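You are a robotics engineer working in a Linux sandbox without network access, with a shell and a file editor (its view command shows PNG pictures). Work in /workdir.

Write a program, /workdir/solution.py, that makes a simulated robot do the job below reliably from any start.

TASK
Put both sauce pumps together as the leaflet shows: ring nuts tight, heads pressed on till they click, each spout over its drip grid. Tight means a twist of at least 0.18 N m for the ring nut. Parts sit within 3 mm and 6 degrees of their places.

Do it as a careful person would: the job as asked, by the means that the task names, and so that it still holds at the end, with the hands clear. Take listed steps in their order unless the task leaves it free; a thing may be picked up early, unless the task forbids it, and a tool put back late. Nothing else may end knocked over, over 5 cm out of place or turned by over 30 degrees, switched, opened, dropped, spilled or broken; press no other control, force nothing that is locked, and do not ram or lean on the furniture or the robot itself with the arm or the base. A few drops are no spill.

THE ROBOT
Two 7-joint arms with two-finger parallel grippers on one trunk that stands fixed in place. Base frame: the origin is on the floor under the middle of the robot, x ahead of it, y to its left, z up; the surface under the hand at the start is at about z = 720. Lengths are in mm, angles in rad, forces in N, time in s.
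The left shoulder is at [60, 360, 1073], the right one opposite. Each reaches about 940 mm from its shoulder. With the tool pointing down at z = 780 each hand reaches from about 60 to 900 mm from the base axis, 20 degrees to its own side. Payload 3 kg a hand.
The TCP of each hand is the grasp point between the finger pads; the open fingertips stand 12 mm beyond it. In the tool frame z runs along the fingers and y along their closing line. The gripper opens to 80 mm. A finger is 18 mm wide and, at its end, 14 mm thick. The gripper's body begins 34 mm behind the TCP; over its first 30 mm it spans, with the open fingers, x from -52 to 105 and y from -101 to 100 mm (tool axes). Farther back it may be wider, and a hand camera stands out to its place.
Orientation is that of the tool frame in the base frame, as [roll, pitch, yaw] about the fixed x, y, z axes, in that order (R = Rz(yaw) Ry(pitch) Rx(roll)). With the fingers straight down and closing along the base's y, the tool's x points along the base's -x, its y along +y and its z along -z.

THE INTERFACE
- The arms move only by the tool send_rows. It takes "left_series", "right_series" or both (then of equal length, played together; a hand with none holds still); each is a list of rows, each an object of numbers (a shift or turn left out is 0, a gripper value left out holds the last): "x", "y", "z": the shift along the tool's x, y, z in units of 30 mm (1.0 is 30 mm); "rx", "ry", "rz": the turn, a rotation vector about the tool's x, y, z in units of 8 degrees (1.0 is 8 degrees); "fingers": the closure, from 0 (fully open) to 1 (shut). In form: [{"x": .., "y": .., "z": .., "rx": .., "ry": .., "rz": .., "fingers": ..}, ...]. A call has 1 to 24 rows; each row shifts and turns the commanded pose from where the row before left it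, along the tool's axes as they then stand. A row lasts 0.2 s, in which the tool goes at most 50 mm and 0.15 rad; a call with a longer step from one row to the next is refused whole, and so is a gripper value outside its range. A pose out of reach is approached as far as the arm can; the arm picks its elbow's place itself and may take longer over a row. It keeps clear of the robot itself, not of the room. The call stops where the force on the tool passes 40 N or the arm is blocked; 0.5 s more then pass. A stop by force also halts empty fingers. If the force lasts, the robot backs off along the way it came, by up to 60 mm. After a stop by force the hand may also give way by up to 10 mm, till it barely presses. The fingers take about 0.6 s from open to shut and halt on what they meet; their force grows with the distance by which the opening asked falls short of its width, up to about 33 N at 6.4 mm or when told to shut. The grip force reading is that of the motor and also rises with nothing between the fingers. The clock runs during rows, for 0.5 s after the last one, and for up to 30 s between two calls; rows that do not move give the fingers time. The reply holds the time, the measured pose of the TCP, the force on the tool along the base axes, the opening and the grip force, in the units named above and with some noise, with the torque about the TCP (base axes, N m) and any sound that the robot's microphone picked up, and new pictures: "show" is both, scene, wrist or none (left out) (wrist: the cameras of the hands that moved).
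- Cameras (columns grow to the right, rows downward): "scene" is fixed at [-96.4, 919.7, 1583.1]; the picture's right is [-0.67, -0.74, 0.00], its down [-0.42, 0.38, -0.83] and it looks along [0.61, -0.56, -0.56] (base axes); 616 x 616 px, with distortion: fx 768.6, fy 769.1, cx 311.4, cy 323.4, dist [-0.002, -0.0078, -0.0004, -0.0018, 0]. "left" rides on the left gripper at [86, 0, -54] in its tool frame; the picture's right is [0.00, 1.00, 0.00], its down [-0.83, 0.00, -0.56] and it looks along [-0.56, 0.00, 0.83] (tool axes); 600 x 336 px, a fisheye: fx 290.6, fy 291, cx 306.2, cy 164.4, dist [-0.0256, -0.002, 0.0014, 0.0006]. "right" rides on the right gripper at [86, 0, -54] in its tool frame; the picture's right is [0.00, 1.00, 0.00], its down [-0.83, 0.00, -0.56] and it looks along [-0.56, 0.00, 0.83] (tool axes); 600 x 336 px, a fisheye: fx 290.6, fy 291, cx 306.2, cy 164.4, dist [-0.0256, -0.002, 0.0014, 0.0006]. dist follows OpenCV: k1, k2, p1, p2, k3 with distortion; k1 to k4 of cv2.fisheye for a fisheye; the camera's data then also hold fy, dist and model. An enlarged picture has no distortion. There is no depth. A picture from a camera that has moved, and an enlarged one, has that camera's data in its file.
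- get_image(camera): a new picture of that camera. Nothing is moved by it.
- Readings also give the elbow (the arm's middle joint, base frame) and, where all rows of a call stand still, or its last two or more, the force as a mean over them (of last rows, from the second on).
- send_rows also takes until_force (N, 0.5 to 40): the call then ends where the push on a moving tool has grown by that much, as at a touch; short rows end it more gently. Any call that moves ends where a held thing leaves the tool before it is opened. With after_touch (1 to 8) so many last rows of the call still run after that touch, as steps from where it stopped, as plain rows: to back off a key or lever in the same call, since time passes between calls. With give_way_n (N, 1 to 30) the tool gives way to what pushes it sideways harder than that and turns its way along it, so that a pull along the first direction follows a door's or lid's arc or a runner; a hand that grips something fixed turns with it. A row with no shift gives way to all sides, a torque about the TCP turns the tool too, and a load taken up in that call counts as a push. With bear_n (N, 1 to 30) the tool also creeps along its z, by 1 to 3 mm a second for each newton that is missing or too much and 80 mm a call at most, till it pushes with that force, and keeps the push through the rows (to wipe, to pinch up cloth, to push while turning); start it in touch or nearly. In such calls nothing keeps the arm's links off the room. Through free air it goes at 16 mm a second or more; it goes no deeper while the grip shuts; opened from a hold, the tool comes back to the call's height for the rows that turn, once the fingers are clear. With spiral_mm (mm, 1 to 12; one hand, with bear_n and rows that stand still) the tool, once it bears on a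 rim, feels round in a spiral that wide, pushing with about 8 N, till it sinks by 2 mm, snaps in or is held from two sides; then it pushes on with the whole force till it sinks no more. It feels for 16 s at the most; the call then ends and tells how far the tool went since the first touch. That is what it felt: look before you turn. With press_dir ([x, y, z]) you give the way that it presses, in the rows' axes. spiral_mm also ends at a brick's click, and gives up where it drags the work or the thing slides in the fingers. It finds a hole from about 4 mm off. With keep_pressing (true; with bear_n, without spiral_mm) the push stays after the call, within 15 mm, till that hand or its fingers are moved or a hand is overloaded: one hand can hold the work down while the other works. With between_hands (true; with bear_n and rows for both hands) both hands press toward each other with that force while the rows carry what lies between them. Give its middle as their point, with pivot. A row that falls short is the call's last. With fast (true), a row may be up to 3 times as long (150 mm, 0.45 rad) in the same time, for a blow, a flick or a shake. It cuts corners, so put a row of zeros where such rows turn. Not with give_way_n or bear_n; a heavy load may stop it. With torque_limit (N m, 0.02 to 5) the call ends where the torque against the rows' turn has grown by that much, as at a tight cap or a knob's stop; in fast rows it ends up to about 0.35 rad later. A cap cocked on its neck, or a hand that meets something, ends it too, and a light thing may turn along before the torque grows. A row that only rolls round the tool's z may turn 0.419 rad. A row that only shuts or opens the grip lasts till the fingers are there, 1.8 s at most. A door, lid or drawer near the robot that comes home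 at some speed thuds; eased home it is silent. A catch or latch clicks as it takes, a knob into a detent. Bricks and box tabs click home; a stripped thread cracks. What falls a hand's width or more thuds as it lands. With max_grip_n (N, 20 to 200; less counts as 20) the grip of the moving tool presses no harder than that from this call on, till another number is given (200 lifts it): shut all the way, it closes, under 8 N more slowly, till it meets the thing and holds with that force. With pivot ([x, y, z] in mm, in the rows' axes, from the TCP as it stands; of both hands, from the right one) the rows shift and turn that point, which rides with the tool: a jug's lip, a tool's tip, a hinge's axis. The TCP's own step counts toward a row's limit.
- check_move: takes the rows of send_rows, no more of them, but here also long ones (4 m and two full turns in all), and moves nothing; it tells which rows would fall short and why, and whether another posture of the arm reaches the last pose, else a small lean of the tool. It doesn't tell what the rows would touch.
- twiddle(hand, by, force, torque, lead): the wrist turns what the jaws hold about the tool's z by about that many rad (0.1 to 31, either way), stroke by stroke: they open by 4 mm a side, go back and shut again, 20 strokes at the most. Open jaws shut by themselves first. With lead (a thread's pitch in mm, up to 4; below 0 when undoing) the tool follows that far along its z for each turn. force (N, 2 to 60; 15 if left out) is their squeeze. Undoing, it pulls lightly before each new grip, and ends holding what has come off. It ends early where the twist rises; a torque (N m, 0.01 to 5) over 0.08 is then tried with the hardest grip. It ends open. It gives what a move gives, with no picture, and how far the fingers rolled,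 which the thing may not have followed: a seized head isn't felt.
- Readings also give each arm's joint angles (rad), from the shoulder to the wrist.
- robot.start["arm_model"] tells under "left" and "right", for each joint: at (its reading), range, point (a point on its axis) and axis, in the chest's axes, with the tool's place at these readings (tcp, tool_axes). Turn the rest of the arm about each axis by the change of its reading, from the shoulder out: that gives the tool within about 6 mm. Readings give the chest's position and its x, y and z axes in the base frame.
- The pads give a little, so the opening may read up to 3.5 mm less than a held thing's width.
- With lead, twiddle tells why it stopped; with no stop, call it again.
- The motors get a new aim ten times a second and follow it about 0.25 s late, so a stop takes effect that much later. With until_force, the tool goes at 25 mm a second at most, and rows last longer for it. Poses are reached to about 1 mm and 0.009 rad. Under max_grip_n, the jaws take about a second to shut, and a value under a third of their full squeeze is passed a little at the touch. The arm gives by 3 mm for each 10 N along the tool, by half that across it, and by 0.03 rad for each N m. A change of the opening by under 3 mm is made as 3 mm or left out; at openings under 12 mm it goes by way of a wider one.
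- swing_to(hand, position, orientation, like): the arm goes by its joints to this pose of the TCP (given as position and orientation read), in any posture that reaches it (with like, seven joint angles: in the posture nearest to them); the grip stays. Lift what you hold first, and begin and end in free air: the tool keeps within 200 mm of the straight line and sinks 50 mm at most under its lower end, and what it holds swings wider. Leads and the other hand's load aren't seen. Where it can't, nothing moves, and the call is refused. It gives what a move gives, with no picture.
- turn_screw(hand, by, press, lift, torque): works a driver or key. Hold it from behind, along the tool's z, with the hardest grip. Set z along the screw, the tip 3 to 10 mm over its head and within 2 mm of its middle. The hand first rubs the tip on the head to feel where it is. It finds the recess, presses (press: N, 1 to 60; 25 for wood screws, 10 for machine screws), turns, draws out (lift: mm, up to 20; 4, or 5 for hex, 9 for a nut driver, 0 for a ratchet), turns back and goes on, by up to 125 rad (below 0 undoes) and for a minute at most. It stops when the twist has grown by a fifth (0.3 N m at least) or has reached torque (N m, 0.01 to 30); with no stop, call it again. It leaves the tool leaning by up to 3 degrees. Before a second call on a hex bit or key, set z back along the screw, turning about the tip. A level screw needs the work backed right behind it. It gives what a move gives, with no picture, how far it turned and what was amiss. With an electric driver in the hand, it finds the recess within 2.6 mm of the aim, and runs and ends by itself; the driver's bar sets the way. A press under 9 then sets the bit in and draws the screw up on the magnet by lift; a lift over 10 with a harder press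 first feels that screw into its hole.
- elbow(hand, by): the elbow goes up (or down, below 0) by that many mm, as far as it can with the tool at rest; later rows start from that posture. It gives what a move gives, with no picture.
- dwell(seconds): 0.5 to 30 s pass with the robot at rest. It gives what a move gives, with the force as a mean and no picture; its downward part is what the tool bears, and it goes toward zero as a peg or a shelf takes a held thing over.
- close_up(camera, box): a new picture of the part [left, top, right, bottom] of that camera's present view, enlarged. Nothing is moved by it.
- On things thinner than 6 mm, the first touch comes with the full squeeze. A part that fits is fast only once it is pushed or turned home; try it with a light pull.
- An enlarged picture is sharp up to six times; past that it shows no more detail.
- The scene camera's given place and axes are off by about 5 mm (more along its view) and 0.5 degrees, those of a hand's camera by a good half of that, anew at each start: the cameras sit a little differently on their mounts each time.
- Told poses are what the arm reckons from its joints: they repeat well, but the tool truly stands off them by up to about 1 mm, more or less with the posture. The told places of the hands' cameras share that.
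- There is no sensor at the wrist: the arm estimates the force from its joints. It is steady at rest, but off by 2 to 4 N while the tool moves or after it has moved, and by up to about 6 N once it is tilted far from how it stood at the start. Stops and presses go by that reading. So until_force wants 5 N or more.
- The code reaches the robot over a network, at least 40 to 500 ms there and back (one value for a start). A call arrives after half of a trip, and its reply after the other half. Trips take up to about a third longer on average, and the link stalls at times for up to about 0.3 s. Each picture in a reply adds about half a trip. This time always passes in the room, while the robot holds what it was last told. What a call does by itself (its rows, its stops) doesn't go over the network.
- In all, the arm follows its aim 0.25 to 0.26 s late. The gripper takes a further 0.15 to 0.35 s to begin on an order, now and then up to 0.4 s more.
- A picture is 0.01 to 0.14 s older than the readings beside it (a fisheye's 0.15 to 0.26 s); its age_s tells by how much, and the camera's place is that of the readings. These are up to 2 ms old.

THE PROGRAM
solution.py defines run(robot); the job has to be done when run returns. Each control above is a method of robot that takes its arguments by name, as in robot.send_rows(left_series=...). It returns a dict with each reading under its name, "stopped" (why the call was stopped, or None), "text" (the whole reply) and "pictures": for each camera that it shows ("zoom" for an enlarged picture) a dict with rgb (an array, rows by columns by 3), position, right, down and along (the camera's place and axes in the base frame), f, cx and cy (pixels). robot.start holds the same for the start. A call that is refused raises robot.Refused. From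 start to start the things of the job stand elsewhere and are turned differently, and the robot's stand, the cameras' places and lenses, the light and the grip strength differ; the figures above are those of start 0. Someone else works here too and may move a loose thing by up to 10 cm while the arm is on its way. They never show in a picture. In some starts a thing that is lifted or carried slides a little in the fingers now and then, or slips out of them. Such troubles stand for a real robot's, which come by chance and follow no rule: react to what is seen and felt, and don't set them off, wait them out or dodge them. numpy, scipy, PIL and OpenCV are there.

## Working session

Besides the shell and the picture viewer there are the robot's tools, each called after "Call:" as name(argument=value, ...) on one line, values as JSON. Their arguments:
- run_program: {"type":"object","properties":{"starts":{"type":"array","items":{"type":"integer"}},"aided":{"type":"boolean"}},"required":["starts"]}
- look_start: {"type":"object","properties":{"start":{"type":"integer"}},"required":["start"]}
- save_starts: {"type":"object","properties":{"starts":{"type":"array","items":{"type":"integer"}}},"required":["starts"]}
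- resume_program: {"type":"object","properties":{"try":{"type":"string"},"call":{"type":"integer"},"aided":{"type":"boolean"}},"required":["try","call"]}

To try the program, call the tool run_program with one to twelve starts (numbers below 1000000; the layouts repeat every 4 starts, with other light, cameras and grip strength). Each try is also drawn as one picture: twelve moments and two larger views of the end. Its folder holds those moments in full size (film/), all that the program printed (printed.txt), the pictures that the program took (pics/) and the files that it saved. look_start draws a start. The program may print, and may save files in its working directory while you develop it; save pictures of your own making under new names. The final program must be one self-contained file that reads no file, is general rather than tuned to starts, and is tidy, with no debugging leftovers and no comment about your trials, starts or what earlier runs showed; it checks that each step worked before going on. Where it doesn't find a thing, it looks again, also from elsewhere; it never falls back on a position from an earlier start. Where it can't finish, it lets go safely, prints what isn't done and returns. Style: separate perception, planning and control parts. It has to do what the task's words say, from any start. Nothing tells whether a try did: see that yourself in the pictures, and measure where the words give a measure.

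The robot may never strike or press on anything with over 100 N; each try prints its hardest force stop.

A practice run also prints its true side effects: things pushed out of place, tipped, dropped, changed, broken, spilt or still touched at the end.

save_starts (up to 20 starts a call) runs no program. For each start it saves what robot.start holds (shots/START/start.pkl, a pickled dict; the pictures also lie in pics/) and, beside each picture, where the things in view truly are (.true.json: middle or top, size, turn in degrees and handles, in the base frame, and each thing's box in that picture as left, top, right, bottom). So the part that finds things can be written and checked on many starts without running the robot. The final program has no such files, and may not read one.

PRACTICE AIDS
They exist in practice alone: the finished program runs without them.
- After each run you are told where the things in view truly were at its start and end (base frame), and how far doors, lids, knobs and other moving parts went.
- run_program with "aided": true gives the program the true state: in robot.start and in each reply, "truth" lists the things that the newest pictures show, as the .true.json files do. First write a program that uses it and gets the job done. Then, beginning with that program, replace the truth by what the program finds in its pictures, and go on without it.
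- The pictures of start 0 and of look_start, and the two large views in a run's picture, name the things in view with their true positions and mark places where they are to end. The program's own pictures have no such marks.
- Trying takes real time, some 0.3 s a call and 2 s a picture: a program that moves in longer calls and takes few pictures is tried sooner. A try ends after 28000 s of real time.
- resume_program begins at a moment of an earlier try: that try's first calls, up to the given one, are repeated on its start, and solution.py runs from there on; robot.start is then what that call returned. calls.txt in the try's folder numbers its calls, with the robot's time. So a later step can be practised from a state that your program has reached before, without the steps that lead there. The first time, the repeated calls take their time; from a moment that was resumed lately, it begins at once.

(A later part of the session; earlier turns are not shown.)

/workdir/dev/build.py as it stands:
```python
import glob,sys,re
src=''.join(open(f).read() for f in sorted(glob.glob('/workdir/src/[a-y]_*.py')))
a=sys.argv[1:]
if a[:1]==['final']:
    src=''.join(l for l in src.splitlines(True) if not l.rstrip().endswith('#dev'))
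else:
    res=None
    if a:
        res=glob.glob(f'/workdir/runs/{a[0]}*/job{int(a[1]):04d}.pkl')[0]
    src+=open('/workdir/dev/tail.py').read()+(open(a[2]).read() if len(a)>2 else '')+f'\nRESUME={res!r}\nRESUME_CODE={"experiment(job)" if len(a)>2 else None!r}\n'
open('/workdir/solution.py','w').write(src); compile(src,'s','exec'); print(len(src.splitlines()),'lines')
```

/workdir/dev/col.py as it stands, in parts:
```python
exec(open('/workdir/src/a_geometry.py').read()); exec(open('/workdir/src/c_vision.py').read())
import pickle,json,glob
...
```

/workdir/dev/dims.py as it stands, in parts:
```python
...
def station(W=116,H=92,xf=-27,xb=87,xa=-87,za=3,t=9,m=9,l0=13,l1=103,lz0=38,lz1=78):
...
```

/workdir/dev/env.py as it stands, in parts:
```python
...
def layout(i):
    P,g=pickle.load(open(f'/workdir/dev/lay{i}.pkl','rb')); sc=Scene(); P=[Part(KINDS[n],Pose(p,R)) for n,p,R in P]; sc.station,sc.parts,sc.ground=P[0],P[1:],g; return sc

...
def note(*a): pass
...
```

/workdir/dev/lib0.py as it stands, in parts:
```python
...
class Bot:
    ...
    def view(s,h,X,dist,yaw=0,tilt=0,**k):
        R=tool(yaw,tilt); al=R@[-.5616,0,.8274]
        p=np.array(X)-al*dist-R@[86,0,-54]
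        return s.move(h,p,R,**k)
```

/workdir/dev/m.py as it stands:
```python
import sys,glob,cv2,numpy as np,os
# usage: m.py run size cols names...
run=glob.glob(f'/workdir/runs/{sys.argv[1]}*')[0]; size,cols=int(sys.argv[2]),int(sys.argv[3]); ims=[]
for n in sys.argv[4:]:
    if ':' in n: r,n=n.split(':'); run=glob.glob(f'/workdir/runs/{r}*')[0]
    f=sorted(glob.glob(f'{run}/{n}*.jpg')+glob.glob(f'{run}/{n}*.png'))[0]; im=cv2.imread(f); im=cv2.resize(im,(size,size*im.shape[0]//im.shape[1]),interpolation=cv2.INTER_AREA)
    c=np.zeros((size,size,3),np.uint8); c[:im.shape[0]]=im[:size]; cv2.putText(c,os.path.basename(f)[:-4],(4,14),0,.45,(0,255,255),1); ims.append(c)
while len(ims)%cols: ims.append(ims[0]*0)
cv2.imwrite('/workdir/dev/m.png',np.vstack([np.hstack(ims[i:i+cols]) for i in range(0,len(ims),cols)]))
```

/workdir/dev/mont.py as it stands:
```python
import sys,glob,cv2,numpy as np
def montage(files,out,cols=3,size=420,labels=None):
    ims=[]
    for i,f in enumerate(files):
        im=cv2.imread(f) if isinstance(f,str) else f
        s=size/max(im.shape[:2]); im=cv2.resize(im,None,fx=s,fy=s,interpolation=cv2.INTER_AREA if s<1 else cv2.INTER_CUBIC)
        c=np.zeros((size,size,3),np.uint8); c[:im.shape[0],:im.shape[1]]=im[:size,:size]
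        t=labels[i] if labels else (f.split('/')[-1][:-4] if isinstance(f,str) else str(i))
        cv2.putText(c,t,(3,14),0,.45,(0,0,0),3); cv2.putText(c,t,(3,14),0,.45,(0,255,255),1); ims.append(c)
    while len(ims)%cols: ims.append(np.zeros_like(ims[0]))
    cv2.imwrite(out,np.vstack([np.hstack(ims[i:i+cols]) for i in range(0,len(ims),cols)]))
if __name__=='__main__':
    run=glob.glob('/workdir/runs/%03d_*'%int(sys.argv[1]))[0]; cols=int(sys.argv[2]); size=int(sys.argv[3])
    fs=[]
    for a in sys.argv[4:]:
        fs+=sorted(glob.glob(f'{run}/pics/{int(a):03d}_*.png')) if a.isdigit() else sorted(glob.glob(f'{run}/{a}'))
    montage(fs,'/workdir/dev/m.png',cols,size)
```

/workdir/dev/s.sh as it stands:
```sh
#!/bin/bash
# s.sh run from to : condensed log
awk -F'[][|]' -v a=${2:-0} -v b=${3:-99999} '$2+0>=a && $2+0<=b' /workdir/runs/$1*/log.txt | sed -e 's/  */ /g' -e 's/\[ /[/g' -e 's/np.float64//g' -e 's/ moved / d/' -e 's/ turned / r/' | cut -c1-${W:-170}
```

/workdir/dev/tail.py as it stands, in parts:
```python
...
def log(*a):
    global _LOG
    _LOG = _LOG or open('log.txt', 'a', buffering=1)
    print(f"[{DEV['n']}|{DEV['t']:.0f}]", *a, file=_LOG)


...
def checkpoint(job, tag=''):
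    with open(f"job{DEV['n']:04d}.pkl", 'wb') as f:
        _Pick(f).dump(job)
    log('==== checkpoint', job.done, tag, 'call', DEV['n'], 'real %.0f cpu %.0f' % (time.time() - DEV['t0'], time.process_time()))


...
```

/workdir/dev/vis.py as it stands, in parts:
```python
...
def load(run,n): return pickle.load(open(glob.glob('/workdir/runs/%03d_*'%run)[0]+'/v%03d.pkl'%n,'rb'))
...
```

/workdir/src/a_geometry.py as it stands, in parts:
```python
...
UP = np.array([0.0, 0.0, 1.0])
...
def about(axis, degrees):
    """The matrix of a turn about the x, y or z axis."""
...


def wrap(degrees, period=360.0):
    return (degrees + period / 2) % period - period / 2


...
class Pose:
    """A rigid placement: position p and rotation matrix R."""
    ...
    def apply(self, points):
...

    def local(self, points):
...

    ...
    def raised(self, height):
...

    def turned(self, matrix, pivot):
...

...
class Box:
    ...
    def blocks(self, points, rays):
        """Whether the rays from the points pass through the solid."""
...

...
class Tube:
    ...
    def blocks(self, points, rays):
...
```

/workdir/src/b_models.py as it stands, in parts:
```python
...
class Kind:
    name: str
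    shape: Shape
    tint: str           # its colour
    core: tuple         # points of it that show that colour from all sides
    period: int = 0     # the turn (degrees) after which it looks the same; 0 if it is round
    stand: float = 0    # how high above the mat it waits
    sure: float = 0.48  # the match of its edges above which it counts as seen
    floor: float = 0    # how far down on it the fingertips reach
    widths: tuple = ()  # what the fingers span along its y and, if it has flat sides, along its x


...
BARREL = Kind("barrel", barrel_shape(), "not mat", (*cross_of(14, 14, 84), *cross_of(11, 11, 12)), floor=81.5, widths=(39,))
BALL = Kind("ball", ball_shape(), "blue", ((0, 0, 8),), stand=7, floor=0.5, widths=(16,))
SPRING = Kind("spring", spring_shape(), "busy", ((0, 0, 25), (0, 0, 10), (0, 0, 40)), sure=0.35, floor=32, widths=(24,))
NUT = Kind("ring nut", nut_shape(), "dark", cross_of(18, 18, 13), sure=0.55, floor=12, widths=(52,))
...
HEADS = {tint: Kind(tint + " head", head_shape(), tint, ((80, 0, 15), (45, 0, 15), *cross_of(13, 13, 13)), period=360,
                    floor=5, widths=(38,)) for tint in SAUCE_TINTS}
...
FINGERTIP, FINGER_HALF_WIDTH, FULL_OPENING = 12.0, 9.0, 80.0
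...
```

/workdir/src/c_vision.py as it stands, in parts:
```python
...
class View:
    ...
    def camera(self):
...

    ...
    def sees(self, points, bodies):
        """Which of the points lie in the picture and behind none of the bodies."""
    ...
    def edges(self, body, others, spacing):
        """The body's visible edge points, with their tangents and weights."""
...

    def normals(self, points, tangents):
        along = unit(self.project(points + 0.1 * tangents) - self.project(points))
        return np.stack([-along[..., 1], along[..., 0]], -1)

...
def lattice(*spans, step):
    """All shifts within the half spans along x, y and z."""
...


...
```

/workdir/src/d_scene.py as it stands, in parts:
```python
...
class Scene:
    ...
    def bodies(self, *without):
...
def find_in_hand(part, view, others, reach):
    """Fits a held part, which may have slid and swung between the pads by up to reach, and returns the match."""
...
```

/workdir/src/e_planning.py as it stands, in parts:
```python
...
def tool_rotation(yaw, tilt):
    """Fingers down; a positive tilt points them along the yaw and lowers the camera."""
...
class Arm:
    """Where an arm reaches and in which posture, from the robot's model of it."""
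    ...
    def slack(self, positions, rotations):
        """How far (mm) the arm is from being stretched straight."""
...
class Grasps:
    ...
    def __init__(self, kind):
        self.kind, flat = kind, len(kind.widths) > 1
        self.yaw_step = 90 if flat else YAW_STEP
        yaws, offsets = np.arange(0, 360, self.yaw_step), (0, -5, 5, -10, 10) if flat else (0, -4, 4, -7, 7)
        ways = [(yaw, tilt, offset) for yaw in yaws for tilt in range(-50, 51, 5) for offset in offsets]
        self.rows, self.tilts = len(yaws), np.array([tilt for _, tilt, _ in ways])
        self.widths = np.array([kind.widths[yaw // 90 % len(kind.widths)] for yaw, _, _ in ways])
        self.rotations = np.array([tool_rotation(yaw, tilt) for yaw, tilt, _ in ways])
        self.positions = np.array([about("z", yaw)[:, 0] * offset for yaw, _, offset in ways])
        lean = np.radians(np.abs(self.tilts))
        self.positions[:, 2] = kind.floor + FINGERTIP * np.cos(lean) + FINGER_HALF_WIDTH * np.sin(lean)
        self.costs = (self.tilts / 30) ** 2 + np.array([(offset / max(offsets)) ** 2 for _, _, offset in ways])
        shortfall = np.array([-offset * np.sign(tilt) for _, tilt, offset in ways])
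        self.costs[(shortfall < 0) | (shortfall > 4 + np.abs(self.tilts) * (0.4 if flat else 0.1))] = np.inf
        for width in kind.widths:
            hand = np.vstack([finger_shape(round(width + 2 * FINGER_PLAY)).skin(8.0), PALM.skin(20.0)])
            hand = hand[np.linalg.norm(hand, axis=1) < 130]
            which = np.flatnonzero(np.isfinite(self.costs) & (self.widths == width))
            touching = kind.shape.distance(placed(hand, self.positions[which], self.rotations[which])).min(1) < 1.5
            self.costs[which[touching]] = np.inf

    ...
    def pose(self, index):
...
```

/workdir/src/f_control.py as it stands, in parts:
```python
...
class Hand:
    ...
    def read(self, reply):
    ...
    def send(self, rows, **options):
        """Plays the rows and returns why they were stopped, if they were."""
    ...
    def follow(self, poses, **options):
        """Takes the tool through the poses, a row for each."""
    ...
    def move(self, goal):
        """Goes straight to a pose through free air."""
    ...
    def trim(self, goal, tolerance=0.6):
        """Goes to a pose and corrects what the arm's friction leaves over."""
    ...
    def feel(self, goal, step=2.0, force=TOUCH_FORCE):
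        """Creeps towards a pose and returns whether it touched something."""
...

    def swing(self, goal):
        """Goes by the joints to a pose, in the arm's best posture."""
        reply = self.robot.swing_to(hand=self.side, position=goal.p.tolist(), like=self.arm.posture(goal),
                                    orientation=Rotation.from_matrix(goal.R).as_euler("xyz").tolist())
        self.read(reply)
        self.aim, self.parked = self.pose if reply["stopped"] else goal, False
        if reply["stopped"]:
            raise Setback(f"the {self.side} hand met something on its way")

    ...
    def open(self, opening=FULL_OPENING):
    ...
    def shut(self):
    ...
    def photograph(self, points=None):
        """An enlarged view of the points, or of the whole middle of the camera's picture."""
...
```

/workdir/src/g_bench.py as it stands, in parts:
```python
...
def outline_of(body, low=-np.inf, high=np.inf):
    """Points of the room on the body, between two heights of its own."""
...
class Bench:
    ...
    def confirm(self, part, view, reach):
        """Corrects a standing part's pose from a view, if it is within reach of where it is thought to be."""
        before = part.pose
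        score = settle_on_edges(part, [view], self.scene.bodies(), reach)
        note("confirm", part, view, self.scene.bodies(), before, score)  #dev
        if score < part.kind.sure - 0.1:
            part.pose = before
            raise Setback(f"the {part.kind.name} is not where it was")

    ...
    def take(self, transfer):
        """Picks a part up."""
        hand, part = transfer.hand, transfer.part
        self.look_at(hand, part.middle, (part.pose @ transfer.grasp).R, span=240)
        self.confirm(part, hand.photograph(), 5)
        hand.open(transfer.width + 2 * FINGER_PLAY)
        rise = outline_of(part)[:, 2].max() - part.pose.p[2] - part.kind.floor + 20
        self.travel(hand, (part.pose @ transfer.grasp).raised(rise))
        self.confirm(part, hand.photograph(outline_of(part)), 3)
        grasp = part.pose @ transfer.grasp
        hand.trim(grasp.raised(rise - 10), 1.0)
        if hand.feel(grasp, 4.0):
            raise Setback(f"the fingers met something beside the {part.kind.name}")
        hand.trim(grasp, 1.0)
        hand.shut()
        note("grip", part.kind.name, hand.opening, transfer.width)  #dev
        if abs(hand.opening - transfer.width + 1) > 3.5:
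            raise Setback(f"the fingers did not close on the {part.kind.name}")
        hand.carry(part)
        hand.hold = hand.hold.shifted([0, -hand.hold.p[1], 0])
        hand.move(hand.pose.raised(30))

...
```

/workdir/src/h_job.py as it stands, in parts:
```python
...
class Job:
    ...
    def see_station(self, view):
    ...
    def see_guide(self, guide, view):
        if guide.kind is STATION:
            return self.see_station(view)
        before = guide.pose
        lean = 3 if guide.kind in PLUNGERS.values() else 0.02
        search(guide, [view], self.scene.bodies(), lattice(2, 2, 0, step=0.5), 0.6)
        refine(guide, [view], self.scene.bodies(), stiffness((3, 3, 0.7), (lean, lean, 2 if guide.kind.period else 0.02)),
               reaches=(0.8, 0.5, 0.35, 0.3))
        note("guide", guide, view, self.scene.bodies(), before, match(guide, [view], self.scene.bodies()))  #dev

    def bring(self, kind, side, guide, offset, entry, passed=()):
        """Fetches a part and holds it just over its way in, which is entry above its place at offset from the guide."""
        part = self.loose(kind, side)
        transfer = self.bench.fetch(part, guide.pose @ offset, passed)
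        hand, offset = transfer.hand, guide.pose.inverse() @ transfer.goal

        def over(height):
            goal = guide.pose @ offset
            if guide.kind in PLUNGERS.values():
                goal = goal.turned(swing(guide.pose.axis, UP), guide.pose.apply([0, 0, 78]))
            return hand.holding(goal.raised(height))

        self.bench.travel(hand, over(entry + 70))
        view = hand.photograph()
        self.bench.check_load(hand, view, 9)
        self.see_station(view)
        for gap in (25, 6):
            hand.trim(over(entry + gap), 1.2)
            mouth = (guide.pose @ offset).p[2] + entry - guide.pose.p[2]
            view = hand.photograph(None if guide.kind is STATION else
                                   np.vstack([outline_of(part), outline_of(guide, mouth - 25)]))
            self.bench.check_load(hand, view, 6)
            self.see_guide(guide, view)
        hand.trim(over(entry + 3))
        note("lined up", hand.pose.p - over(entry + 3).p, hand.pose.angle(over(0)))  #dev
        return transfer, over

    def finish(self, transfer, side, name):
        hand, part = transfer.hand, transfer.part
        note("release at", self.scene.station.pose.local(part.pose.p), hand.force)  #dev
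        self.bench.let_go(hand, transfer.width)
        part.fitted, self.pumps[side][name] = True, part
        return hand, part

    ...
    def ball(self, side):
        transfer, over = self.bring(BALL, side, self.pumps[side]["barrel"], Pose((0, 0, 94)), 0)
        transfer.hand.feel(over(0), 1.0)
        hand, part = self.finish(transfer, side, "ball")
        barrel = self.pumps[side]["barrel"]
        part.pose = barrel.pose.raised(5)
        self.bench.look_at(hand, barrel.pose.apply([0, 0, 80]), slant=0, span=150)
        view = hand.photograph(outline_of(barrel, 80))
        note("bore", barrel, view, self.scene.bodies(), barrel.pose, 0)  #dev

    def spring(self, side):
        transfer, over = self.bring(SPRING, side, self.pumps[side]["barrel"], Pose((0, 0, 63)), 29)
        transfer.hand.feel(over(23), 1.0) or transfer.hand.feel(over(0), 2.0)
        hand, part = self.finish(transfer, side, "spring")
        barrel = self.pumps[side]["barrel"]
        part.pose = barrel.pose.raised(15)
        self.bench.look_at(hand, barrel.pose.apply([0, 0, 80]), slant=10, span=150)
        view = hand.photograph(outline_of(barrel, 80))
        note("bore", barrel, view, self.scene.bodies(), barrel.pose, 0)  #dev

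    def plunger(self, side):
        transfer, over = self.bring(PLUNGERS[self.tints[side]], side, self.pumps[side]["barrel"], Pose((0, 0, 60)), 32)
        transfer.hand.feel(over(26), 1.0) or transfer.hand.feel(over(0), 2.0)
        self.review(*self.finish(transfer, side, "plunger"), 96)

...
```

View /workdir/dev/m.png

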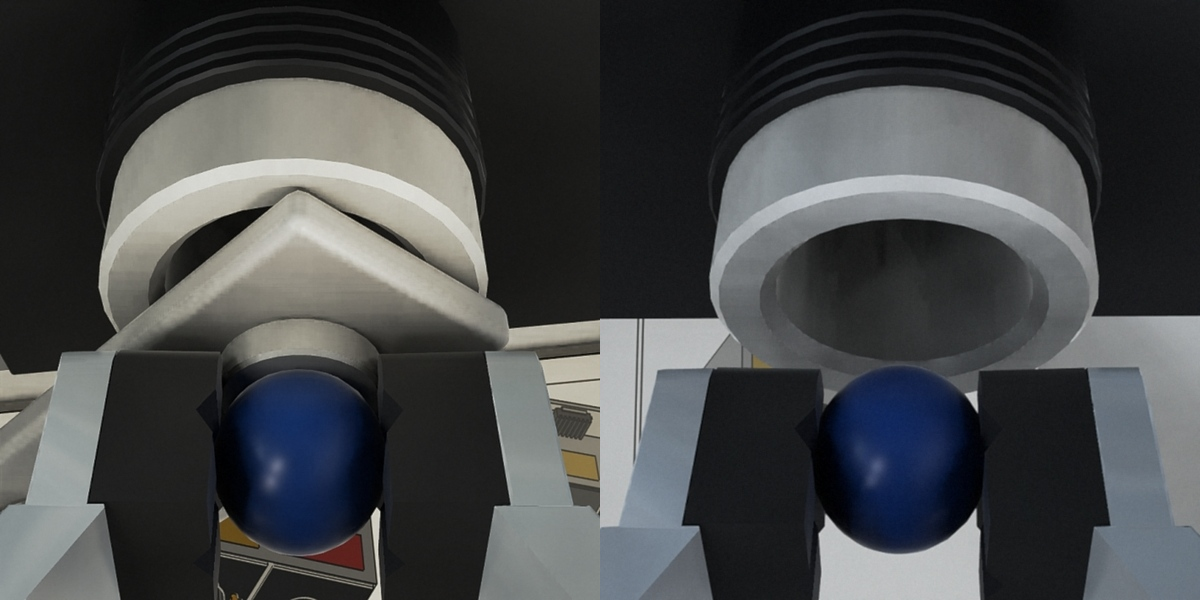

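```bash
cd /workdir && python3 - <<'E'
p='src/b_models.py'; s=open(p).read()
s=s.replace("""    widths: tuple = ()  # what""","""    ledge: float = 9    # how far from a fingertip's middle that depth is measured
    widths: tuple = ()  # what""")
s=s.replace("stand=7, floor=0.5, widths=(16,))","stand=7, floor=4.5, ledge=2, widths=(16,))")
open(p,'w').write(s)
p='src/e_planning.py'; s=open(p).read()
s=s.replace("FINGERTIP * np.cos(lean) + FINGER_HALF_WIDTH * np.sin(lean)","FINGERTIP * np.cos(lean) + kind.ledge * np.sin(lean)")
open(p,'w').write(s)
p='src/c_vision.py'; s=open(p).read()
s=s.replace('''    def normals(self, points, tangents):''','''    def exposure(self, body, others):
        """The share of the body's edges on the camera's side that show in the picture."""
        eye = body.pose.local(self.camera.p)
        points = body.shape.edges(eye, 3.0)[0]
        facing = body.pose.apply(points[~body.shape.blocks(points, eye)])
        return self.sees(facing, [other for other in others if other is not body]).mean()

    def normals(self, points, tangents):''')
open(p,'w').write(s)
p='src/f_control.py'; s=open(p).read()
s=s.replace('''    def swing(self, goal):''','''    def press(self, force, rows=1, **options):
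        """Bears straight down with that force."""
        self.send([{}] * rows, bear_n=force, press_dir=(-self.pose.R[2]).tolist(), **options)
        self.aim = self.pose

    def swing(self, goal):''')
open(p,'w').write(s)
p='src/g_bench.py'; s=open(p).read()
s=s.replace("""        before = part.pose
        score = find_in_hand(""","""        before = part.pose
        if view.exposure(part, self.scene.bodies()) < 0.3:
            return None
        score = find_in_hand(""")
s=s.replace("hand.trim(grasp, 1.0)","hand.trim(grasp, 0.8)")
open(p,'w').write(s)
p='src/h_job.py'; s=open(p).read()
s=s.replace("""        self.see_station(view)
        for gap""","""        self.see_guide(guide, view)
        for gap""")
s=s.replace("lattice(2, 2, 0, step=0.5), 0.6)","lattice(4, 4, 0, step=0.8), 0.8)")
s=s.replace("""        transfer.hand.feel(over(23), 1.0) or transfer.hand.feel(over(0), 2.0)
""","""        self.insert(transfer.hand, over, 29)
""").replace("""        transfer.hand.feel(over(26), 1.0) or transfer.hand.feel(over(0), 2.0)
""","""        self.insert(transfer.hand, over, 32)
""").replace("Pose((0, 0, 94)), 0)","Pose((0, 0, 92)), 0)")
s=s.replace("""    def finish(""","""    def insert(self, hand, over, entry):
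        if hand.feel(over(entry - 6), 1.0):
            before = hand.pose
            hand.press(8, spiral_mm=3)
            note("spiral", hand.pose.p - before.p)  #dev
        else:
            hand.feel(over(0), 2.0)

    def finish(""")
open(p,'w').write(s)
E
cat > dev/x2.py <<'E'

def experiment(job):
    for st in (job.ball,job.spring,job.plunger):
        st(1); checkpoint(job)
E
python3 dev/build.py 013_start1 286 dev/x2.py
```

```text
1742 lines
```

Call:
resume_program(try="013_start1", call=286)

```text
start 1: the program ran to its end; ended at 556 s after 109 calls; force stops 0; side effects: none; picture: runs/014_start1/film.png
truly, at the start (base frame, mm): sauce station middle [790.0, 208.0, 769.0], turned -94.0 degrees; drip grid middle [637.0, 274.0, 730.0], turned -101.0 degrees; pump lid middle [845.0, 405.0, 738.0], turned -87.0 degrees; pump barrel middle [945.0, 540.0, 766.0], turned -116.0 degrees; valve ball middle [586.0, 194.0, 738.0], turned -70.0 degrees; spring middle [789.0, -148.0, 748.0], turned -104.0 degrees; plunger middle [707.0, 564.0, 762.0], turned -64.0 degrees; portion collar middle [741.0, 28.0, 729.0], turned -104.0 degrees; drip grid middle [607.0, 67.0, 730.0], turned -87.0 degrees; pump lid middle [844.0, -31.0, 738.0], turned -72.0 degrees; pump barrel middle [868.0, -183.0, 769.0], turned -94.0 degrees; valve ball middle [602.0, 152.0, 738.0], turned -70.0 degrees; spring middle [703.0, -140.0, 748.0], turned -72.0 degrees; plunger middle [815.0, 535.0, 762.0], turned -101.0 degrees; portion collar middle [662.0, 57.0, 729.0], turned -104.0 degrees; ring nut middle [741.0, 411.0, 736.0], turned -81.0 degrees
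truly, at the end (base frame, mm): sauce station middle [790.0, 208.0, 769.0], turned -94.0 degrees; drip grid middle [736.0, 270.0, 738.0], turned -94.0 degrees; pump lid middle [822.0, 264.0, 823.0], turned -94.0 degrees; pump barrel middle [821.0, 264.0, 805.0], turned -138.0 degrees; valve ball middle [821.0, 264.0, 769.0], turned 8.0 degrees; spring middle [789.0, -148.0, 748.0], turned -104.0 degrees; plunger middle [822.0, 264.0, 855.0], turned -106.0 degrees; portion collar middle [741.0, 28.0, 729.0], turned -104.0 degrees; drip grid middle [729.0, 155.0, 738.0], turned 87.0 degrees; pump lid middle [815.0, 149.0, 823.0], turned -3.0 degrees; pump barrel middle [815.0, 149.0, 805.0], turned -68.0 degrees; valve ball middle [602.0, 153.0, 738.0], turned -70.0 degrees; spring middle [821.0, 263.0, 791.0], turned -35.0 degrees; plunger middle [815.0, 535.0, 762.0], turned -101.0 degrees; portion collar middle [662.0, 57.0, 729.0], turned -104.0 degrees; ring nut middle [741.0, 411.0, 736.0], turned -81.0 degrees
```

```bash
cd /workdir && dev/s.sh 014 286 | grep "\*\|route\|STOP\|====\|heard\|bear\|until" | grep -v "confirm.* 0\.[789]" | cut -c1-200
```

```text
[286|0] route ball left cost 0.5 tilt 10 yaw -40->-4 to [826. 264. 852.]
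[292|416] * confirm ball 0.62 at [588. 194.2 729.8] d[0.5 0.1 -0. ] r[-0. 0. -0.] lean 0.0 o0292_1
[299|426] send_ l 5 {'until_force': 7.0} [587.9 194.7 747.9] F [-0.7 -0.8 0.6] M [0.27 0.04 -0.1 ] w 25.9 
[300|427] * grip ball 14.0 16
[305|434] * in hand ball 0.53 at [826.7 264.6 921.6] d[1. 0. -0.3] r[-0. -0. -0.] lean 0.3 o0305_3
[305|434] * guide barrel 0.89 at [824.7 264.4 760.9] d[-0.8 -0.3 1.2] r[-0. -0. 0.] lean 0.1 o0305_4
[309|438] * in hand ball 0.73 at [824.5 264.4 877.9] d[-0.3 0.4 0.4] r[0. 0. 0.] lean 0.3 o0309_5
[309|438] * guide barrel 0.91 at [824.9 264.3 760.6] d[0.2 -0.1 -0.3] r[-0. 0. 0.] lean 0.1 o0309_6
[313|442] * in hand ball 0.69 at [825.4 263.9 858.3] d[0.4 0.2 0.1] r[0. -0. -0.] lean 0.3 o0313_7
[313|442] * guide barrel 0.91 at [825.3 264.5 760.7] d[0.4 0.2 0.1] r[-0. 0. 0.] lean 0.1 o0313_8
[314|443] * lined up [-0.07 -0.48 0.18] 0.23366966709357337
[315|445] send_ l 4 {'until_force': 7.0} [824.2 263. 869.4] F [-0.8 0.3 0.4] M [0.11 0.11 -0.16] w 14.0 
[315|445] * release at [30.18 57.27 130. ] [-0.8 0.3 0.4]
[323|455] * bore barrel 0.00 at [825.3 264.5 760.7] d[0. 0. 0.] r[-0. 0. -0.] lean 0.1 o0323_9
[323|455] ==== checkpoint 6 call 323 real 38 cpu 3
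[323|455] route spring left cost 0.9 tilt 20 yaw -40->-4 to [825. 264. 824.]
[336|474] send_ l 7 {'until_force': 7.0} [704.6 -140. 768.5] F [-1.1 -1. 0.3] M [0.22 0.16 0.02] w 34.1 
[338|476] * grip spring 23.5 24
[344|485] * in hand spring 0.54 at [826.4 264.8 923.2] d[1.1 -0.1 0. ] r[-0.3 -0.8 -0. ] lean 0.7 o0344_2
[344|485] * guide barrel 0.88 at [824.2 264.7 761.1] d[-1.1 0.1 0.5] r[-0. 0. 0.] lean 0.1 o0344_3
[347|487] * in hand spring 0.61 at [825.1 265.2 877.8] d[0.7 0.3 0.1] r[0.1 -0.8 -0. ] lean 0.9 o0347_4
[347|487] * guide barrel 0.87 at [824.3 264.6 760.6] d[0.1 -0. -0.5] r[-0. 0. 0.] lean 0.1 o0347_5
[351|491] * in hand spring 0.65 at [824.3 264.8 858.8] d[-0.1 0.1 0.4] r[-0. -0.8 -0. ] lean 0.8 o0351_6
[351|491] * guide barrel 0.86 at [824.5 264.4 760.5] d[0.2 -0.2 -0.2] r[-0. 0. 0.] lean 0.1 o0351_7
[353|494] * lined up [0.08 -0.42 -0.23] 0.11537511585167402
[354|497] send_ l 9 {'until_force': 7.0} [825.5 263.6 893.1] F [-0.2 -1. -0.9] M [0.18 0.13 -0.01] w 23.5 
[355|500] send_ l 12 {'until_force': 7.0} [825.7 263.5 869.4] F [1.1 -0.3 -0.8] M [0.11 0.21 -0.03] w 23.5 
[355|500] * release at [29.31 57.78 100.59] [1.1 -0.3 -0.8]
[362|510] * bore barrel 0.00 at [824.5 264.4 760.5] d[0. 0. 0.] r[-0. 0. -0.] lean 0.1 o0362_8
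[362|510] ==== checkpoint 6 call 362 real 82 cpu 6
[362|510] route red plunger left cost 0.4 tilt 10 yaw 40->-4 to [825. 264. 820.]
[374|527] send_ l 9 {'until_force': 7.0} [708. 564.7 790.8] F [0.1 0.6 0.9] M [0.16 0.12 -0.02] w 22.5 
[375|528] * grip red plunger 11.8 12
[381|536] * in hand red plunger 0.80 at [824.3 264.8 922.8] d[0.4 0.2 -0.1] r[-0. 0.5 0. ] lean 0.5 o0381_1
[381|536] * guide barrel 0.90 at [823. 264.5 761.1] d[-1.5 0. 0.6] r[0. 0. 0.] lean 0.1 o0381_2
[384|538] * in hand red plunger 0.79 at [822.6 264.8 878.4] d[-0.3 0.3 0. ] r[-0. -0. 0.] lean 0.0 o0384_3
[384|538] * guide barrel 0.87 at [823.3 264.7 760.9] d[0.2 0.2 -0.2] r[-0. 0. 0.] lean 0.1 o0384_4
[387|541] * in hand red plunger 0.83 at [823.4 264.3 858.5] d[-0.1 -0.2 -0.1] r[-0. -0.2 0. ] lean 0.2 o0387_5
[387|541] * guide barrel 0.92 at [823.1 264.4 760.6] d[-0.1 -0.3 -0.3] r[-0. 0. 0.] lean 0.1 o0387_6
[388|543] * lined up [-0.12 0.24 -0.19] 0.2949529986149739
[389|546] send_ l 9 {'until_force': 7.0} [822.1 263.8 913.2] F [-0.5 -0.9 -0.4] M [0.09 0.03 -0.04] w 11.8 
[390|549] send_ l 13 {'until_force': 7.0} [822.4 264. 888.1] F [-0.1 -0.7 1.3] M [0.22 0.16 0.08] w 11.8 
[390|549] * release at [27.95 57.68 98.38] [-0.1 -0.7 1.3]
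[395|555] * review red plunger 0.91 at [826.4 264.7 816.3] d[2.9 0.4 -2.4] r[0.3 -0.5 -0. ] lean 0.6 o0395_7
[395|555] * rests at [30.8 58.29 93.54]
[395|555] ==== checkpoint 6 call 395 real 119 cpu 9
```

```bash
cd /workdir && python3 dev/m.py 014 500 3 o0323_9 o0362_8 o0395_7
```

```text
(no output)
```

View /workdir/dev/m.png

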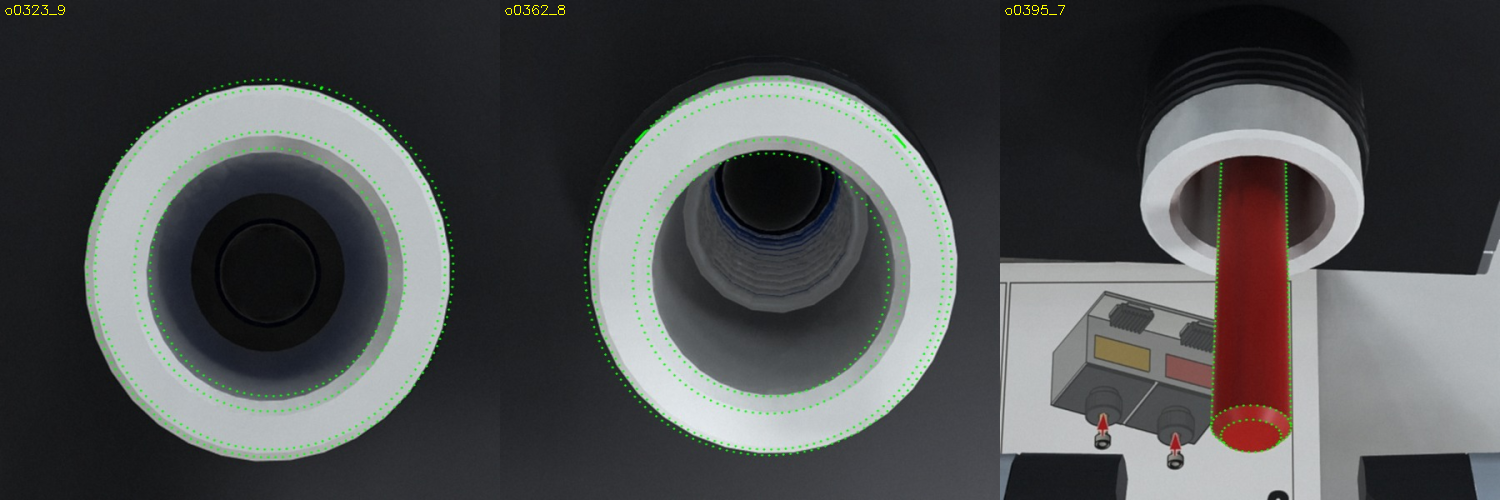

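```bash
cd /workdir/dev && cat > t10.py <<'E'
from env import *
for L in range(4):
    sc=layout(L); st=pickle.load(open(f'/workdir/shots/{L}/start.pkl','rb')); arms=[Arm(st,'left'),Arm(st,'right')]
    for side in (1,-1):
        p=sc.station.pose.apply([29,side*58,132])
        print(L,side,p.round(),[[round(float(a.slack(p+dz*UP,tool_rotation(0,t)))) for t,dz in ((0,0),(0,70),(5,0),(10,0))] for a in arms])
    print('  nuts',[(p.pose.p.round()[:2],[round(float(a.slack(p.pose.p+26*UP,tool_rotation(0,0)))) for a in arms]) for p in sc.parts if p.kind is NUT])
    print('  heads',[(p.kind.tint,p.pose.p.round()[:2],round(p.pose.yaw)) for p in sc.parts if p.kind in HEADS.values()], 'st yaw',round(sc.station.pose.yaw), arms[0].twist_range)
E
python3 t10.py; cd ..; python3 - <<'E'
import json,glob
for s in range(20):
    t=json.load(open(glob.glob(f'/workdir/shots/{s}/pics/*scene*.true.json')[0]))['things']
    print(s,[ (x['centre'][:2],x['yaw']) for x in t if x['name']=='sauce station'],end='; ')
E
```

```text
0 1 [793. 243. 855.] [[65, 63, 82, 99], [-142, -144, -128, -116]]
0 -1 [799. 127. 855.] [[33, 30, 49, 65], [-78, -80, -63, -49]]
  nuts [(array([704., -53.]), [32, 83]), (array([713., 388.]), [141, -194])]
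  heads [('red', array([617., -66.]), -101), ('yellow', array([651., 466.]), 70)] st yaw 3 [-209.  119.]
1 1 [824. 264. 855.] [[38, 35, 55, 72], [-179, -181, -166, -153]]
1 -1 [816. 149. 855.] [[22, 20, 39, 55], [-104, -106, -90, -76]]
  nuts [(array([725., -37.]), [23, 58]), (array([742., 411.]), [112, -230])]
  heads [('red', array([605., -48.]), -68), ('yellow', array([650., 379.]), 101)] st yaw -4 [-209.  119.]
2 1 [863. 236. 855.] [[-6, -8, 12, 28], [-193, -195, -179, -165]]
2 -1 [834. 123. 855.] [[-2, -5, 14, 30], [-106, -108, -91, -77]]
  nuts [(array([720., -47.]), [23, 67]), (array([701., 367.]), [154, -170])]
  heads [('red', array([602., -38.]), -60), ('yellow', array([646., 443.]), 106)] st yaw -14 [-209.  119.]
3 1 [852. 254. 854.] [[8, 6, 25, 42], [-195, -197, -181, -168]]
3 -1 [841. 138. 854.] [[-4, -7, 12, 28], [-119, -121, -104, -90]]
  nuts [(array([669., -49.]), [63, 112]), (array([766., 423.]), [87, -254])]
  heads [('red', array([596., -66.]), -97), ('yellow', array([664., 447.]), 81)] st yaw -6 [-209.  119.]
0 [([767.0, 184.0], -87.0)]; 1 [([790.0, 208.0], -94.0)]; 2 [([820.0, 188.0], -104.0)]; 3 [([816.0, 198.0], -96.0)]; 4 [([767.0, 184.0], -87.0)]; 5 [([790.0, 208.0], -94.0)]; 6 [([820.0, 188.0], -104.0)]; 7 [([816.0, 198.0], -96.0)]; 8 [([767.0, 184.0], -87.0)]; 9 [([790.0, 208.0], -94.0)]; 10 [([820.0, 188.0], -104.0)]; 11 [([816.0, 198.0], -96.0)]; 12 [([767.0, 184.0], -87.0)]; 13 [([790.0, 208.0], -94.0)]; 14 [([820.0, 188.0], -104.0)]; 15 [([816.0, 198.0], -96.0)]; 16 [([767.0, 184.0], -87.0)]; 17 [([790.0, 208.0], -94.0)]; 18 [([820.0, 188.0], -104.0)]; 19 [([816.0, 198.0], -96.0)]; 
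```

```bash
cd /workdir && cat > dev/x3.py <<'E'

def experiment(job):
    side=1; P=job.pumps[side]; pl=P['plunger']; NUT.floor=15
    transfer,over=job.bring(NUT,side,pl,Pose((0,0,15)),63,[pl]); h=transfer.hand; nut=h.load
    st=job.scene.station.pose
    def rep(t): log('@',t,st.local(nut.pose.p),'F',h.force,'M',h.moment,'yaw %.1f'%wrap(h.pose.yaw+180))
    log('hold',h.hold.p,'stem top',st.local(pl.pose.apply([0,0,78])))
    for z in (50,36,25,18,10):
        t=h.feel(over(z),1.5); rep(f'feel {z} {t}')
        if t: break
    else:
        t=h.feel(over(-6),1.0); rep(f'last {t}')
    h.robot.get_image(camera='scene'); h.photograph(outline_of(nut))
    checkpoint(job)
    axis=nut.pose.p.copy()
    def turn(deg,drop=0,step=5,**k):
        n=math.ceil(abs(deg)/step); a=h.aim
        return h.follow([a.turned(about('z',deg*(i+1)/n),axis).raised(-drop*(i+1)/n) for i in range(n)],**k)
    h.press(5,3); rep('pressed')
    for i in range(4):
        s=turn(-30,0.25,torque_limit=0.4); rep(f'turn {s}')
        if i==1:
            h.send([{'fingers':1-62/80}]); turn(60); h.shut(); rep('regrip')
    h.photograph(outline_of(nut))
E
python3 dev/build.py 014 395 dev/x3.py
```

```text
1762 lines
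```

Call:
resume_program(try="014_start1", call=395)

```text
start 1: the program ran to its end; ended at 625 s after 45 calls; force stops 0; side effects: sp nut is still touched; picture: runs/015_start1/film.png
truly, at the start (base frame, mm): sauce station middle [790.0, 208.0, 769.0], turned -94.0 degrees; drip grid middle [637.0, 274.0, 730.0], turned -101.0 degrees; pump lid middle [845.0, 405.0, 738.0], turned -87.0 degrees; pump barrel middle [945.0, 540.0, 766.0], turned -116.0 degrees; valve ball middle [586.0, 194.0, 738.0], turned -70.0 degrees; spring middle [789.0, -148.0, 748.0], turned -104.0 degrees; plunger middle [707.0, 564.0, 762.0], turned -64.0 degrees; portion collar middle [741.0, 28.0, 729.0], turned -104.0 degrees; drip grid middle [607.0, 67.0, 730.0], turned -87.0 degrees; pump lid middle [844.0, -31.0, 738.0], turned -72.0 degrees; pump barrel middle [868.0, -183.0, 769.0], turned -94.0 degrees; valve ball middle [602.0, 152.0, 738.0], turned -70.0 degrees; spring middle [703.0, -140.0, 748.0], turned -72.0 degrees; plunger middle [815.0, 535.0, 762.0], turned -101.0 degrees; portion collar middle [662.0, 57.0, 729.0], turned -104.0 degrees; ring nut middle [741.0, 411.0, 736.0], turned -81.0 degrees
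truly, at the end (base frame, mm): sauce station middle [790.0, 208.0, 769.0], turned -94.0 degrees; drip grid middle [736.0, 270.0, 738.0], turned -94.0 degrees; pump lid middle [822.0, 265.0, 823.0], turned -94.0 degrees; pump barrel middle [822.0, 265.0, 805.0], turned -138.0 degrees; valve ball middle [822.0, 265.0, 769.0], turned 9.0 degrees; spring middle [789.0, -148.0, 748.0], turned -104.0 degrees; plunger middle [822.0, 265.0, 856.0], turned -106.0 degrees; portion collar middle [741.0, 28.0, 729.0], turned -104.0 degrees; drip grid middle [729.0, 155.0, 738.0], turned 87.0 degrees; pump lid middle [815.0, 149.0, 823.0], turned -3.0 degrees; pump barrel middle [815.0, 149.0, 805.0], turned -68.0 degrees; valve ball middle [602.0, 153.0, 738.0], turned -70.0 degrees; spring middle [821.0, 264.0, 792.0], turned -35.0 degrees; plunger middle [815.0, 535.0, 762.0], turned -101.0 degrees; portion collar middle [662.0, 57.0, 729.0], turned -104.0 degrees; ring nut middle [822.0, 265.0, 849.0], turned -174.0 degrees
```

```bash
cd /workdir && head -3 runs/014*/calls.txt; tail -2 runs/014*/calls.txt; dev/s.sh 015 286 | grep "\*\|route\|STOP\|====\|heard\|bear\|@\|hold\|REF" | grep -v "confirm.* 0\.[789]" | cut -c1-200; tail -5 runs/015*/log.txt
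```

```text
1 1.7 s swing_to
2 4.0 s swing_to
3 5.0 s send_rows
394 555.1 s send_rows
395 555.4 s close_up
[395|0] route ring nut left cost 1.0 tilt 10 yaw -20->7 to [826. 265. 831.]
[406|573] * grip ring nut 51.0 52
[412|580] * in hand ring nut 0.76 at [826.3 265. 964.4] d[0.8 0.2 0.4] r[0.1 -0.3 -0. ] lean 0.2 o0412_3
[412|580] * guide red plunger 0.73 at [823.5 264.4 816.6] d[-2.9 -0.2 0.3] r[-0.2 0.6 -0. ] lean 0.2 o0412_4
[416|584] * in hand ring nut 0.84 at [823.3 265. 919.6] d[-0.5 0.2 0.1] r[0.2 0.1 0. ] lean 0.4 o0416_5
[416|584] * guide red plunger 0.79 at [821.4 264.3 816.9] d[-2.1 -0.1 0.3] r[-0.2 1.7 0. ] lean 1.8 o0416_6
[420|588] * in hand ring nut 0.85 at [823.9 265.1 900.2] d[-0. -0.3 -0.3] r[0. 0. -0.] lean 0.3 o0420_7
[420|588] * guide red plunger 0.64 at [820.9 263.8 816.9] d[-0.4 -0.5 0. ] r[-0.1 -0.1 0. ] lean 1.8 o0420_8
[421|590] * lined up [0.06 -0.04 0.06] 0.19240095069846977
[421|590] hold [4.58 0.11 27.9 ] stem top [27.84 57.63 172.13]
[422|593] @ feel 50 False [26.94 56.97 159.79] F [-1.7 -0.7 0.2] M [0.16 -0.03 0. ] yaw 6.6
[423|596] @ feel 36 False [27.3 57.89 143.99] F [-0.5 -0.1 0.9] M [0.03 0.07 -0.13] yaw 7.1
[424|598] @ feel 25 False [28.2 57.65 134.19] F [-1.6 0.3 -0.5] M [0.06 -0.01 -0.06] yaw 6.6
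[425|600] @ feel 18 False [27.91 57.73 127.39] F [-0.6 -1.6 1. ] M [0.39 0.05 -0.02] yaw 6.6
[426|602] @ feel 10 False [27.52 57.3 119.09] F [0. -0.9 -0.4] M [0.25 0.05 0.07] yaw 6.7
[427|604] send_ l 16 {'until_force': 7.0} [823.3 264.4 865.7] F [-0.9 0.5 1.2] M [0.02 0. -0.03] w 51.0 STOP:stopped in row 9 (left hand): the force on the tool changed b
[427|604] @ last True [27.93 57.8 114.69] F [-0.9 0.5 1.2] M [0.02 0. -0.03] yaw 6.6
[430|606] ==== checkpoint 6 call 430 real 63 cpu 3
[431|608] send_ l 3 {'bear_n': 5, 'press_dir': [0.16721084248270435, 0.0064997895924137645, 0.9858997347050451]} [823.3 264.4 865.7] F [-2.4 0.6 4.3] M [0.02 0.03 -0.03] 
[431|608] @ pressed [27.96 57.8 114.69] F [-2.4 0.6 4.3] M [0.02 0.03 -0.03] yaw 6.6
[432|610] @ turn None [28.08 57.73 114.39] F [1.5 -1.7 3.7] M [-0.06 0.09 -0.01] yaw -23.3
[433|612] @ turn None [27.51 56.86 114.09] F [-1.5 -1.2 3.1] M [0.12 0.17 -0.06] yaw -53.0
[436|619] @ regrip [28.64 57.6 112.69] F [-0.5 0.1 0.8] M [0.11 0.16 0.03] yaw 6.9
[437|621] @ turn None [28.28 56.49 112.09] F [-0.3 -0.8 0.6] M [0.19 0.21 -0.09] yaw -23.1
[438|623] @ turn None [27.73 57.34 111.89] F [-0.2 0.1 1. ] M [0.14 0.25 -0.13] yaw -53.3
[437|621] send_ l 6 {'torque_limit': 0.4} [823.6 263.2 863.1] F [-0.3 -0.8  0.6] M [ 0.19  0.21 -0.09] w 51.0   
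[437|621] @ turn None [ 28.28  56.49 112.09] F [-0.3 -0.8  0.6] M [ 0.19  0.21 -0.09] yaw -23.1
[438|623] send_ l 6 {'torque_limit': 0.4} [823.2 264.1 862.9] F [-0.2  0.1  1. ] M [ 0.14  0.25 -0.13] w 51.0   
[438|623] @ turn None [ 27.73  57.34 111.89] F [-0.2  0.1  1. ] M [ 0.14  0.25 -0.13] yaw -53.3
[440|624] END real 108 cpu 3
```

```bash
cd /workdir && ls runs | tail -3 && ls runs/015_start1/*.pkl | tail -4 && ls runs/015_start1/p0*.jpg && python3 dev/m.py 015 400 4 o0416_6 o0420_8 p0430 p0440
```

```text
013_start1
014_start1
015_start1
runs/015_start1/o0416_5.pkl
runs/015_start1/o0416_6.pkl
runs/015_start1/o0420_7.pkl
runs/015_start1/o0420_8.pkl
runs/015_start1/p0399_zoom.jpg
runs/015_start1/p0403_zoom.jpg
runs/015_start1/p0412_zoom.jpg
runs/015_start1/p0416_zoom.jpg
runs/015_start1/p0420_zoom.jpg
runs/015_start1/p0428_scene.jpg
runs/015_start1/p0430_zoom.jpg
runs/015_start1/p0440_zoom.jpg
```

View /workdir/dev/m.png

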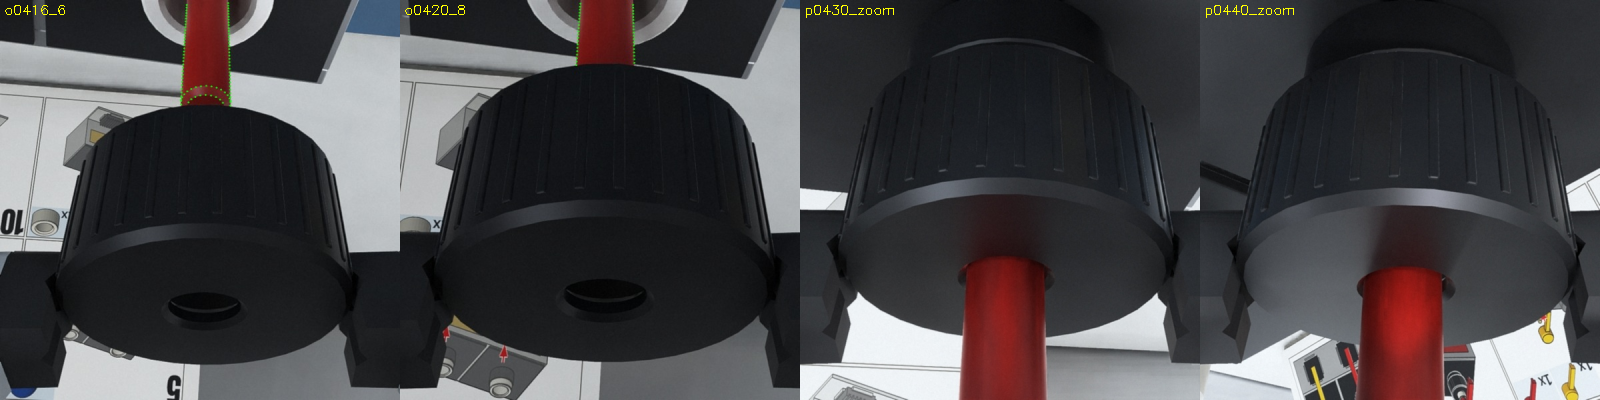

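```bash
cd /workdir && cat > dev/x4.py <<'E'

def experiment(job):
    h=job.bench.hands[1]; nut=h.load; st=job.scene.station.pose
    def rep(t): log('@',t,'tcp',st.local(h.pose.p),'F',h.force,'M',h.moment,'yaw %.1f'%wrap(h.pose.yaw+180),'w',h.opening)
    axis=nut.pose.p.copy(); home=h.pose; total=0; pitch=3
    def at(a): return home.turned(about('z',a),axis).raised(-total/360*pitch)
    now=0
    def turn(to,step=6,advance=False,**k):
        nonlocal now,total
        n=math.ceil(abs(to-now)/step); P=[]
        for a in np.linspace(now,to,n+1)[1:]:
            if advance: total+=abs(to-now)/n
            P.append(at(a))
        s=h.follow(P,**k); a=wrap(h.pose.yaw-home.yaw)
        if advance: total-=a-to
        now=a; return s
    h.press(5,3); rep('pressed')
    for i in range(16):
        s=turn(-45,advance=True,torque_limit=0.35); rep(f'turn {i} total {total:.0f} {s}')
        if s: break
        h.send([{'fingers':1-62/80}]); turn(45); h.shut(); rep('   regrip')
    h.photograph(outline_of(nut))
    h.send([{}]*3); rep('still')
    checkpoint(job)
    if now<-15:
        h.send([{'fingers':1-62/80}]); turn(20); h.shut(); rep('   regrip')
    for i in range(8):
        s=turn(now-1.5,advance=True); rep(f'step {s}')
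        if abs(h.moment[2])>0.6: break
    h.send([{'fingers':1-62/80}]); rep('open'); h.load=None; h.move(h.pose.raised(70)); h.photograph()
E
python3 dev/build.py 015 430 dev/x4.py
```

```text
1768 lines
```

Call:
resume_program(try="015_start1", call=430)

```text
start 1: the program ran to its end; ended at 731 s after 53 calls; force stops 0; side effects: none; picture: runs/016_start1/film.png
truly, at the start (base frame, mm): sauce station middle [790.0, 208.0, 769.0], turned -94.0 degrees; drip grid middle [637.0, 274.0, 730.0], turned -101.0 degrees; pump lid middle [845.0, 405.0, 738.0], turned -87.0 degrees; pump barrel middle [945.0, 540.0, 766.0], turned -116.0 degrees; valve ball middle [586.0, 194.0, 738.0], turned -70.0 degrees; spring middle [789.0, -148.0, 748.0], turned -104.0 degrees; plunger middle [707.0, 564.0, 762.0], turned -64.0 degrees; portion collar middle [741.0, 28.0, 729.0], turned -104.0 degrees; drip grid middle [607.0, 67.0, 730.0], turned -87.0 degrees; pump lid middle [844.0, -31.0, 738.0], turned -72.0 degrees; pump barrel middle [868.0, -183.0, 769.0], turned -94.0 degrees; valve ball middle [602.0, 152.0, 738.0], turned -70.0 degrees; spring middle [703.0, -140.0, 748.0], turned -72.0 degrees; plunger middle [815.0, 535.0, 762.0], turned -101.0 degrees; portion collar middle [662.0, 57.0, 729.0], turned -104.0 degrees; ring nut middle [741.0, 411.0, 736.0], turned -81.0 degrees
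truly, at the end (base frame, mm): sauce station middle [790.0, 208.0, 769.0], turned -94.0 degrees; drip grid middle [736.0, 270.0, 738.0], turned -94.0 degrees; pump lid middle [823.0, 264.0, 823.0], turned -94.0 degrees; pump barrel middle [823.0, 264.0, 805.0], turned -139.0 degrees; spring middle [789.0, -148.0, 748.0], turned -104.0 degrees; plunger middle [823.0, 264.0, 855.0], turned 52.0 degrees; portion collar middle [741.0, 28.0, 729.0], turned -104.0 degrees; drip grid middle [729.0, 155.0, 738.0], turned 87.0 degrees; pump lid middle [815.0, 149.0, 823.0], turned -3.0 degrees; pump barrel middle [815.0, 149.0, 805.0], turned -68.0 degrees; valve ball middle [602.0, 153.0, 738.0], turned -70.0 degrees; plunger middle [815.0, 535.0, 762.0], turned -101.0 degrees; portion collar middle [662.0, 57.0, 729.0], turned -104.0 degrees; ring nut middle [823.0, 264.0, 843.0], turned -107.0 degrees; pump head middle [618.0, -81.0, 736.0], turned 22.0 degrees; ring nut middle [724.0, -36.0, 736.0], turned -88.0 degrees
```

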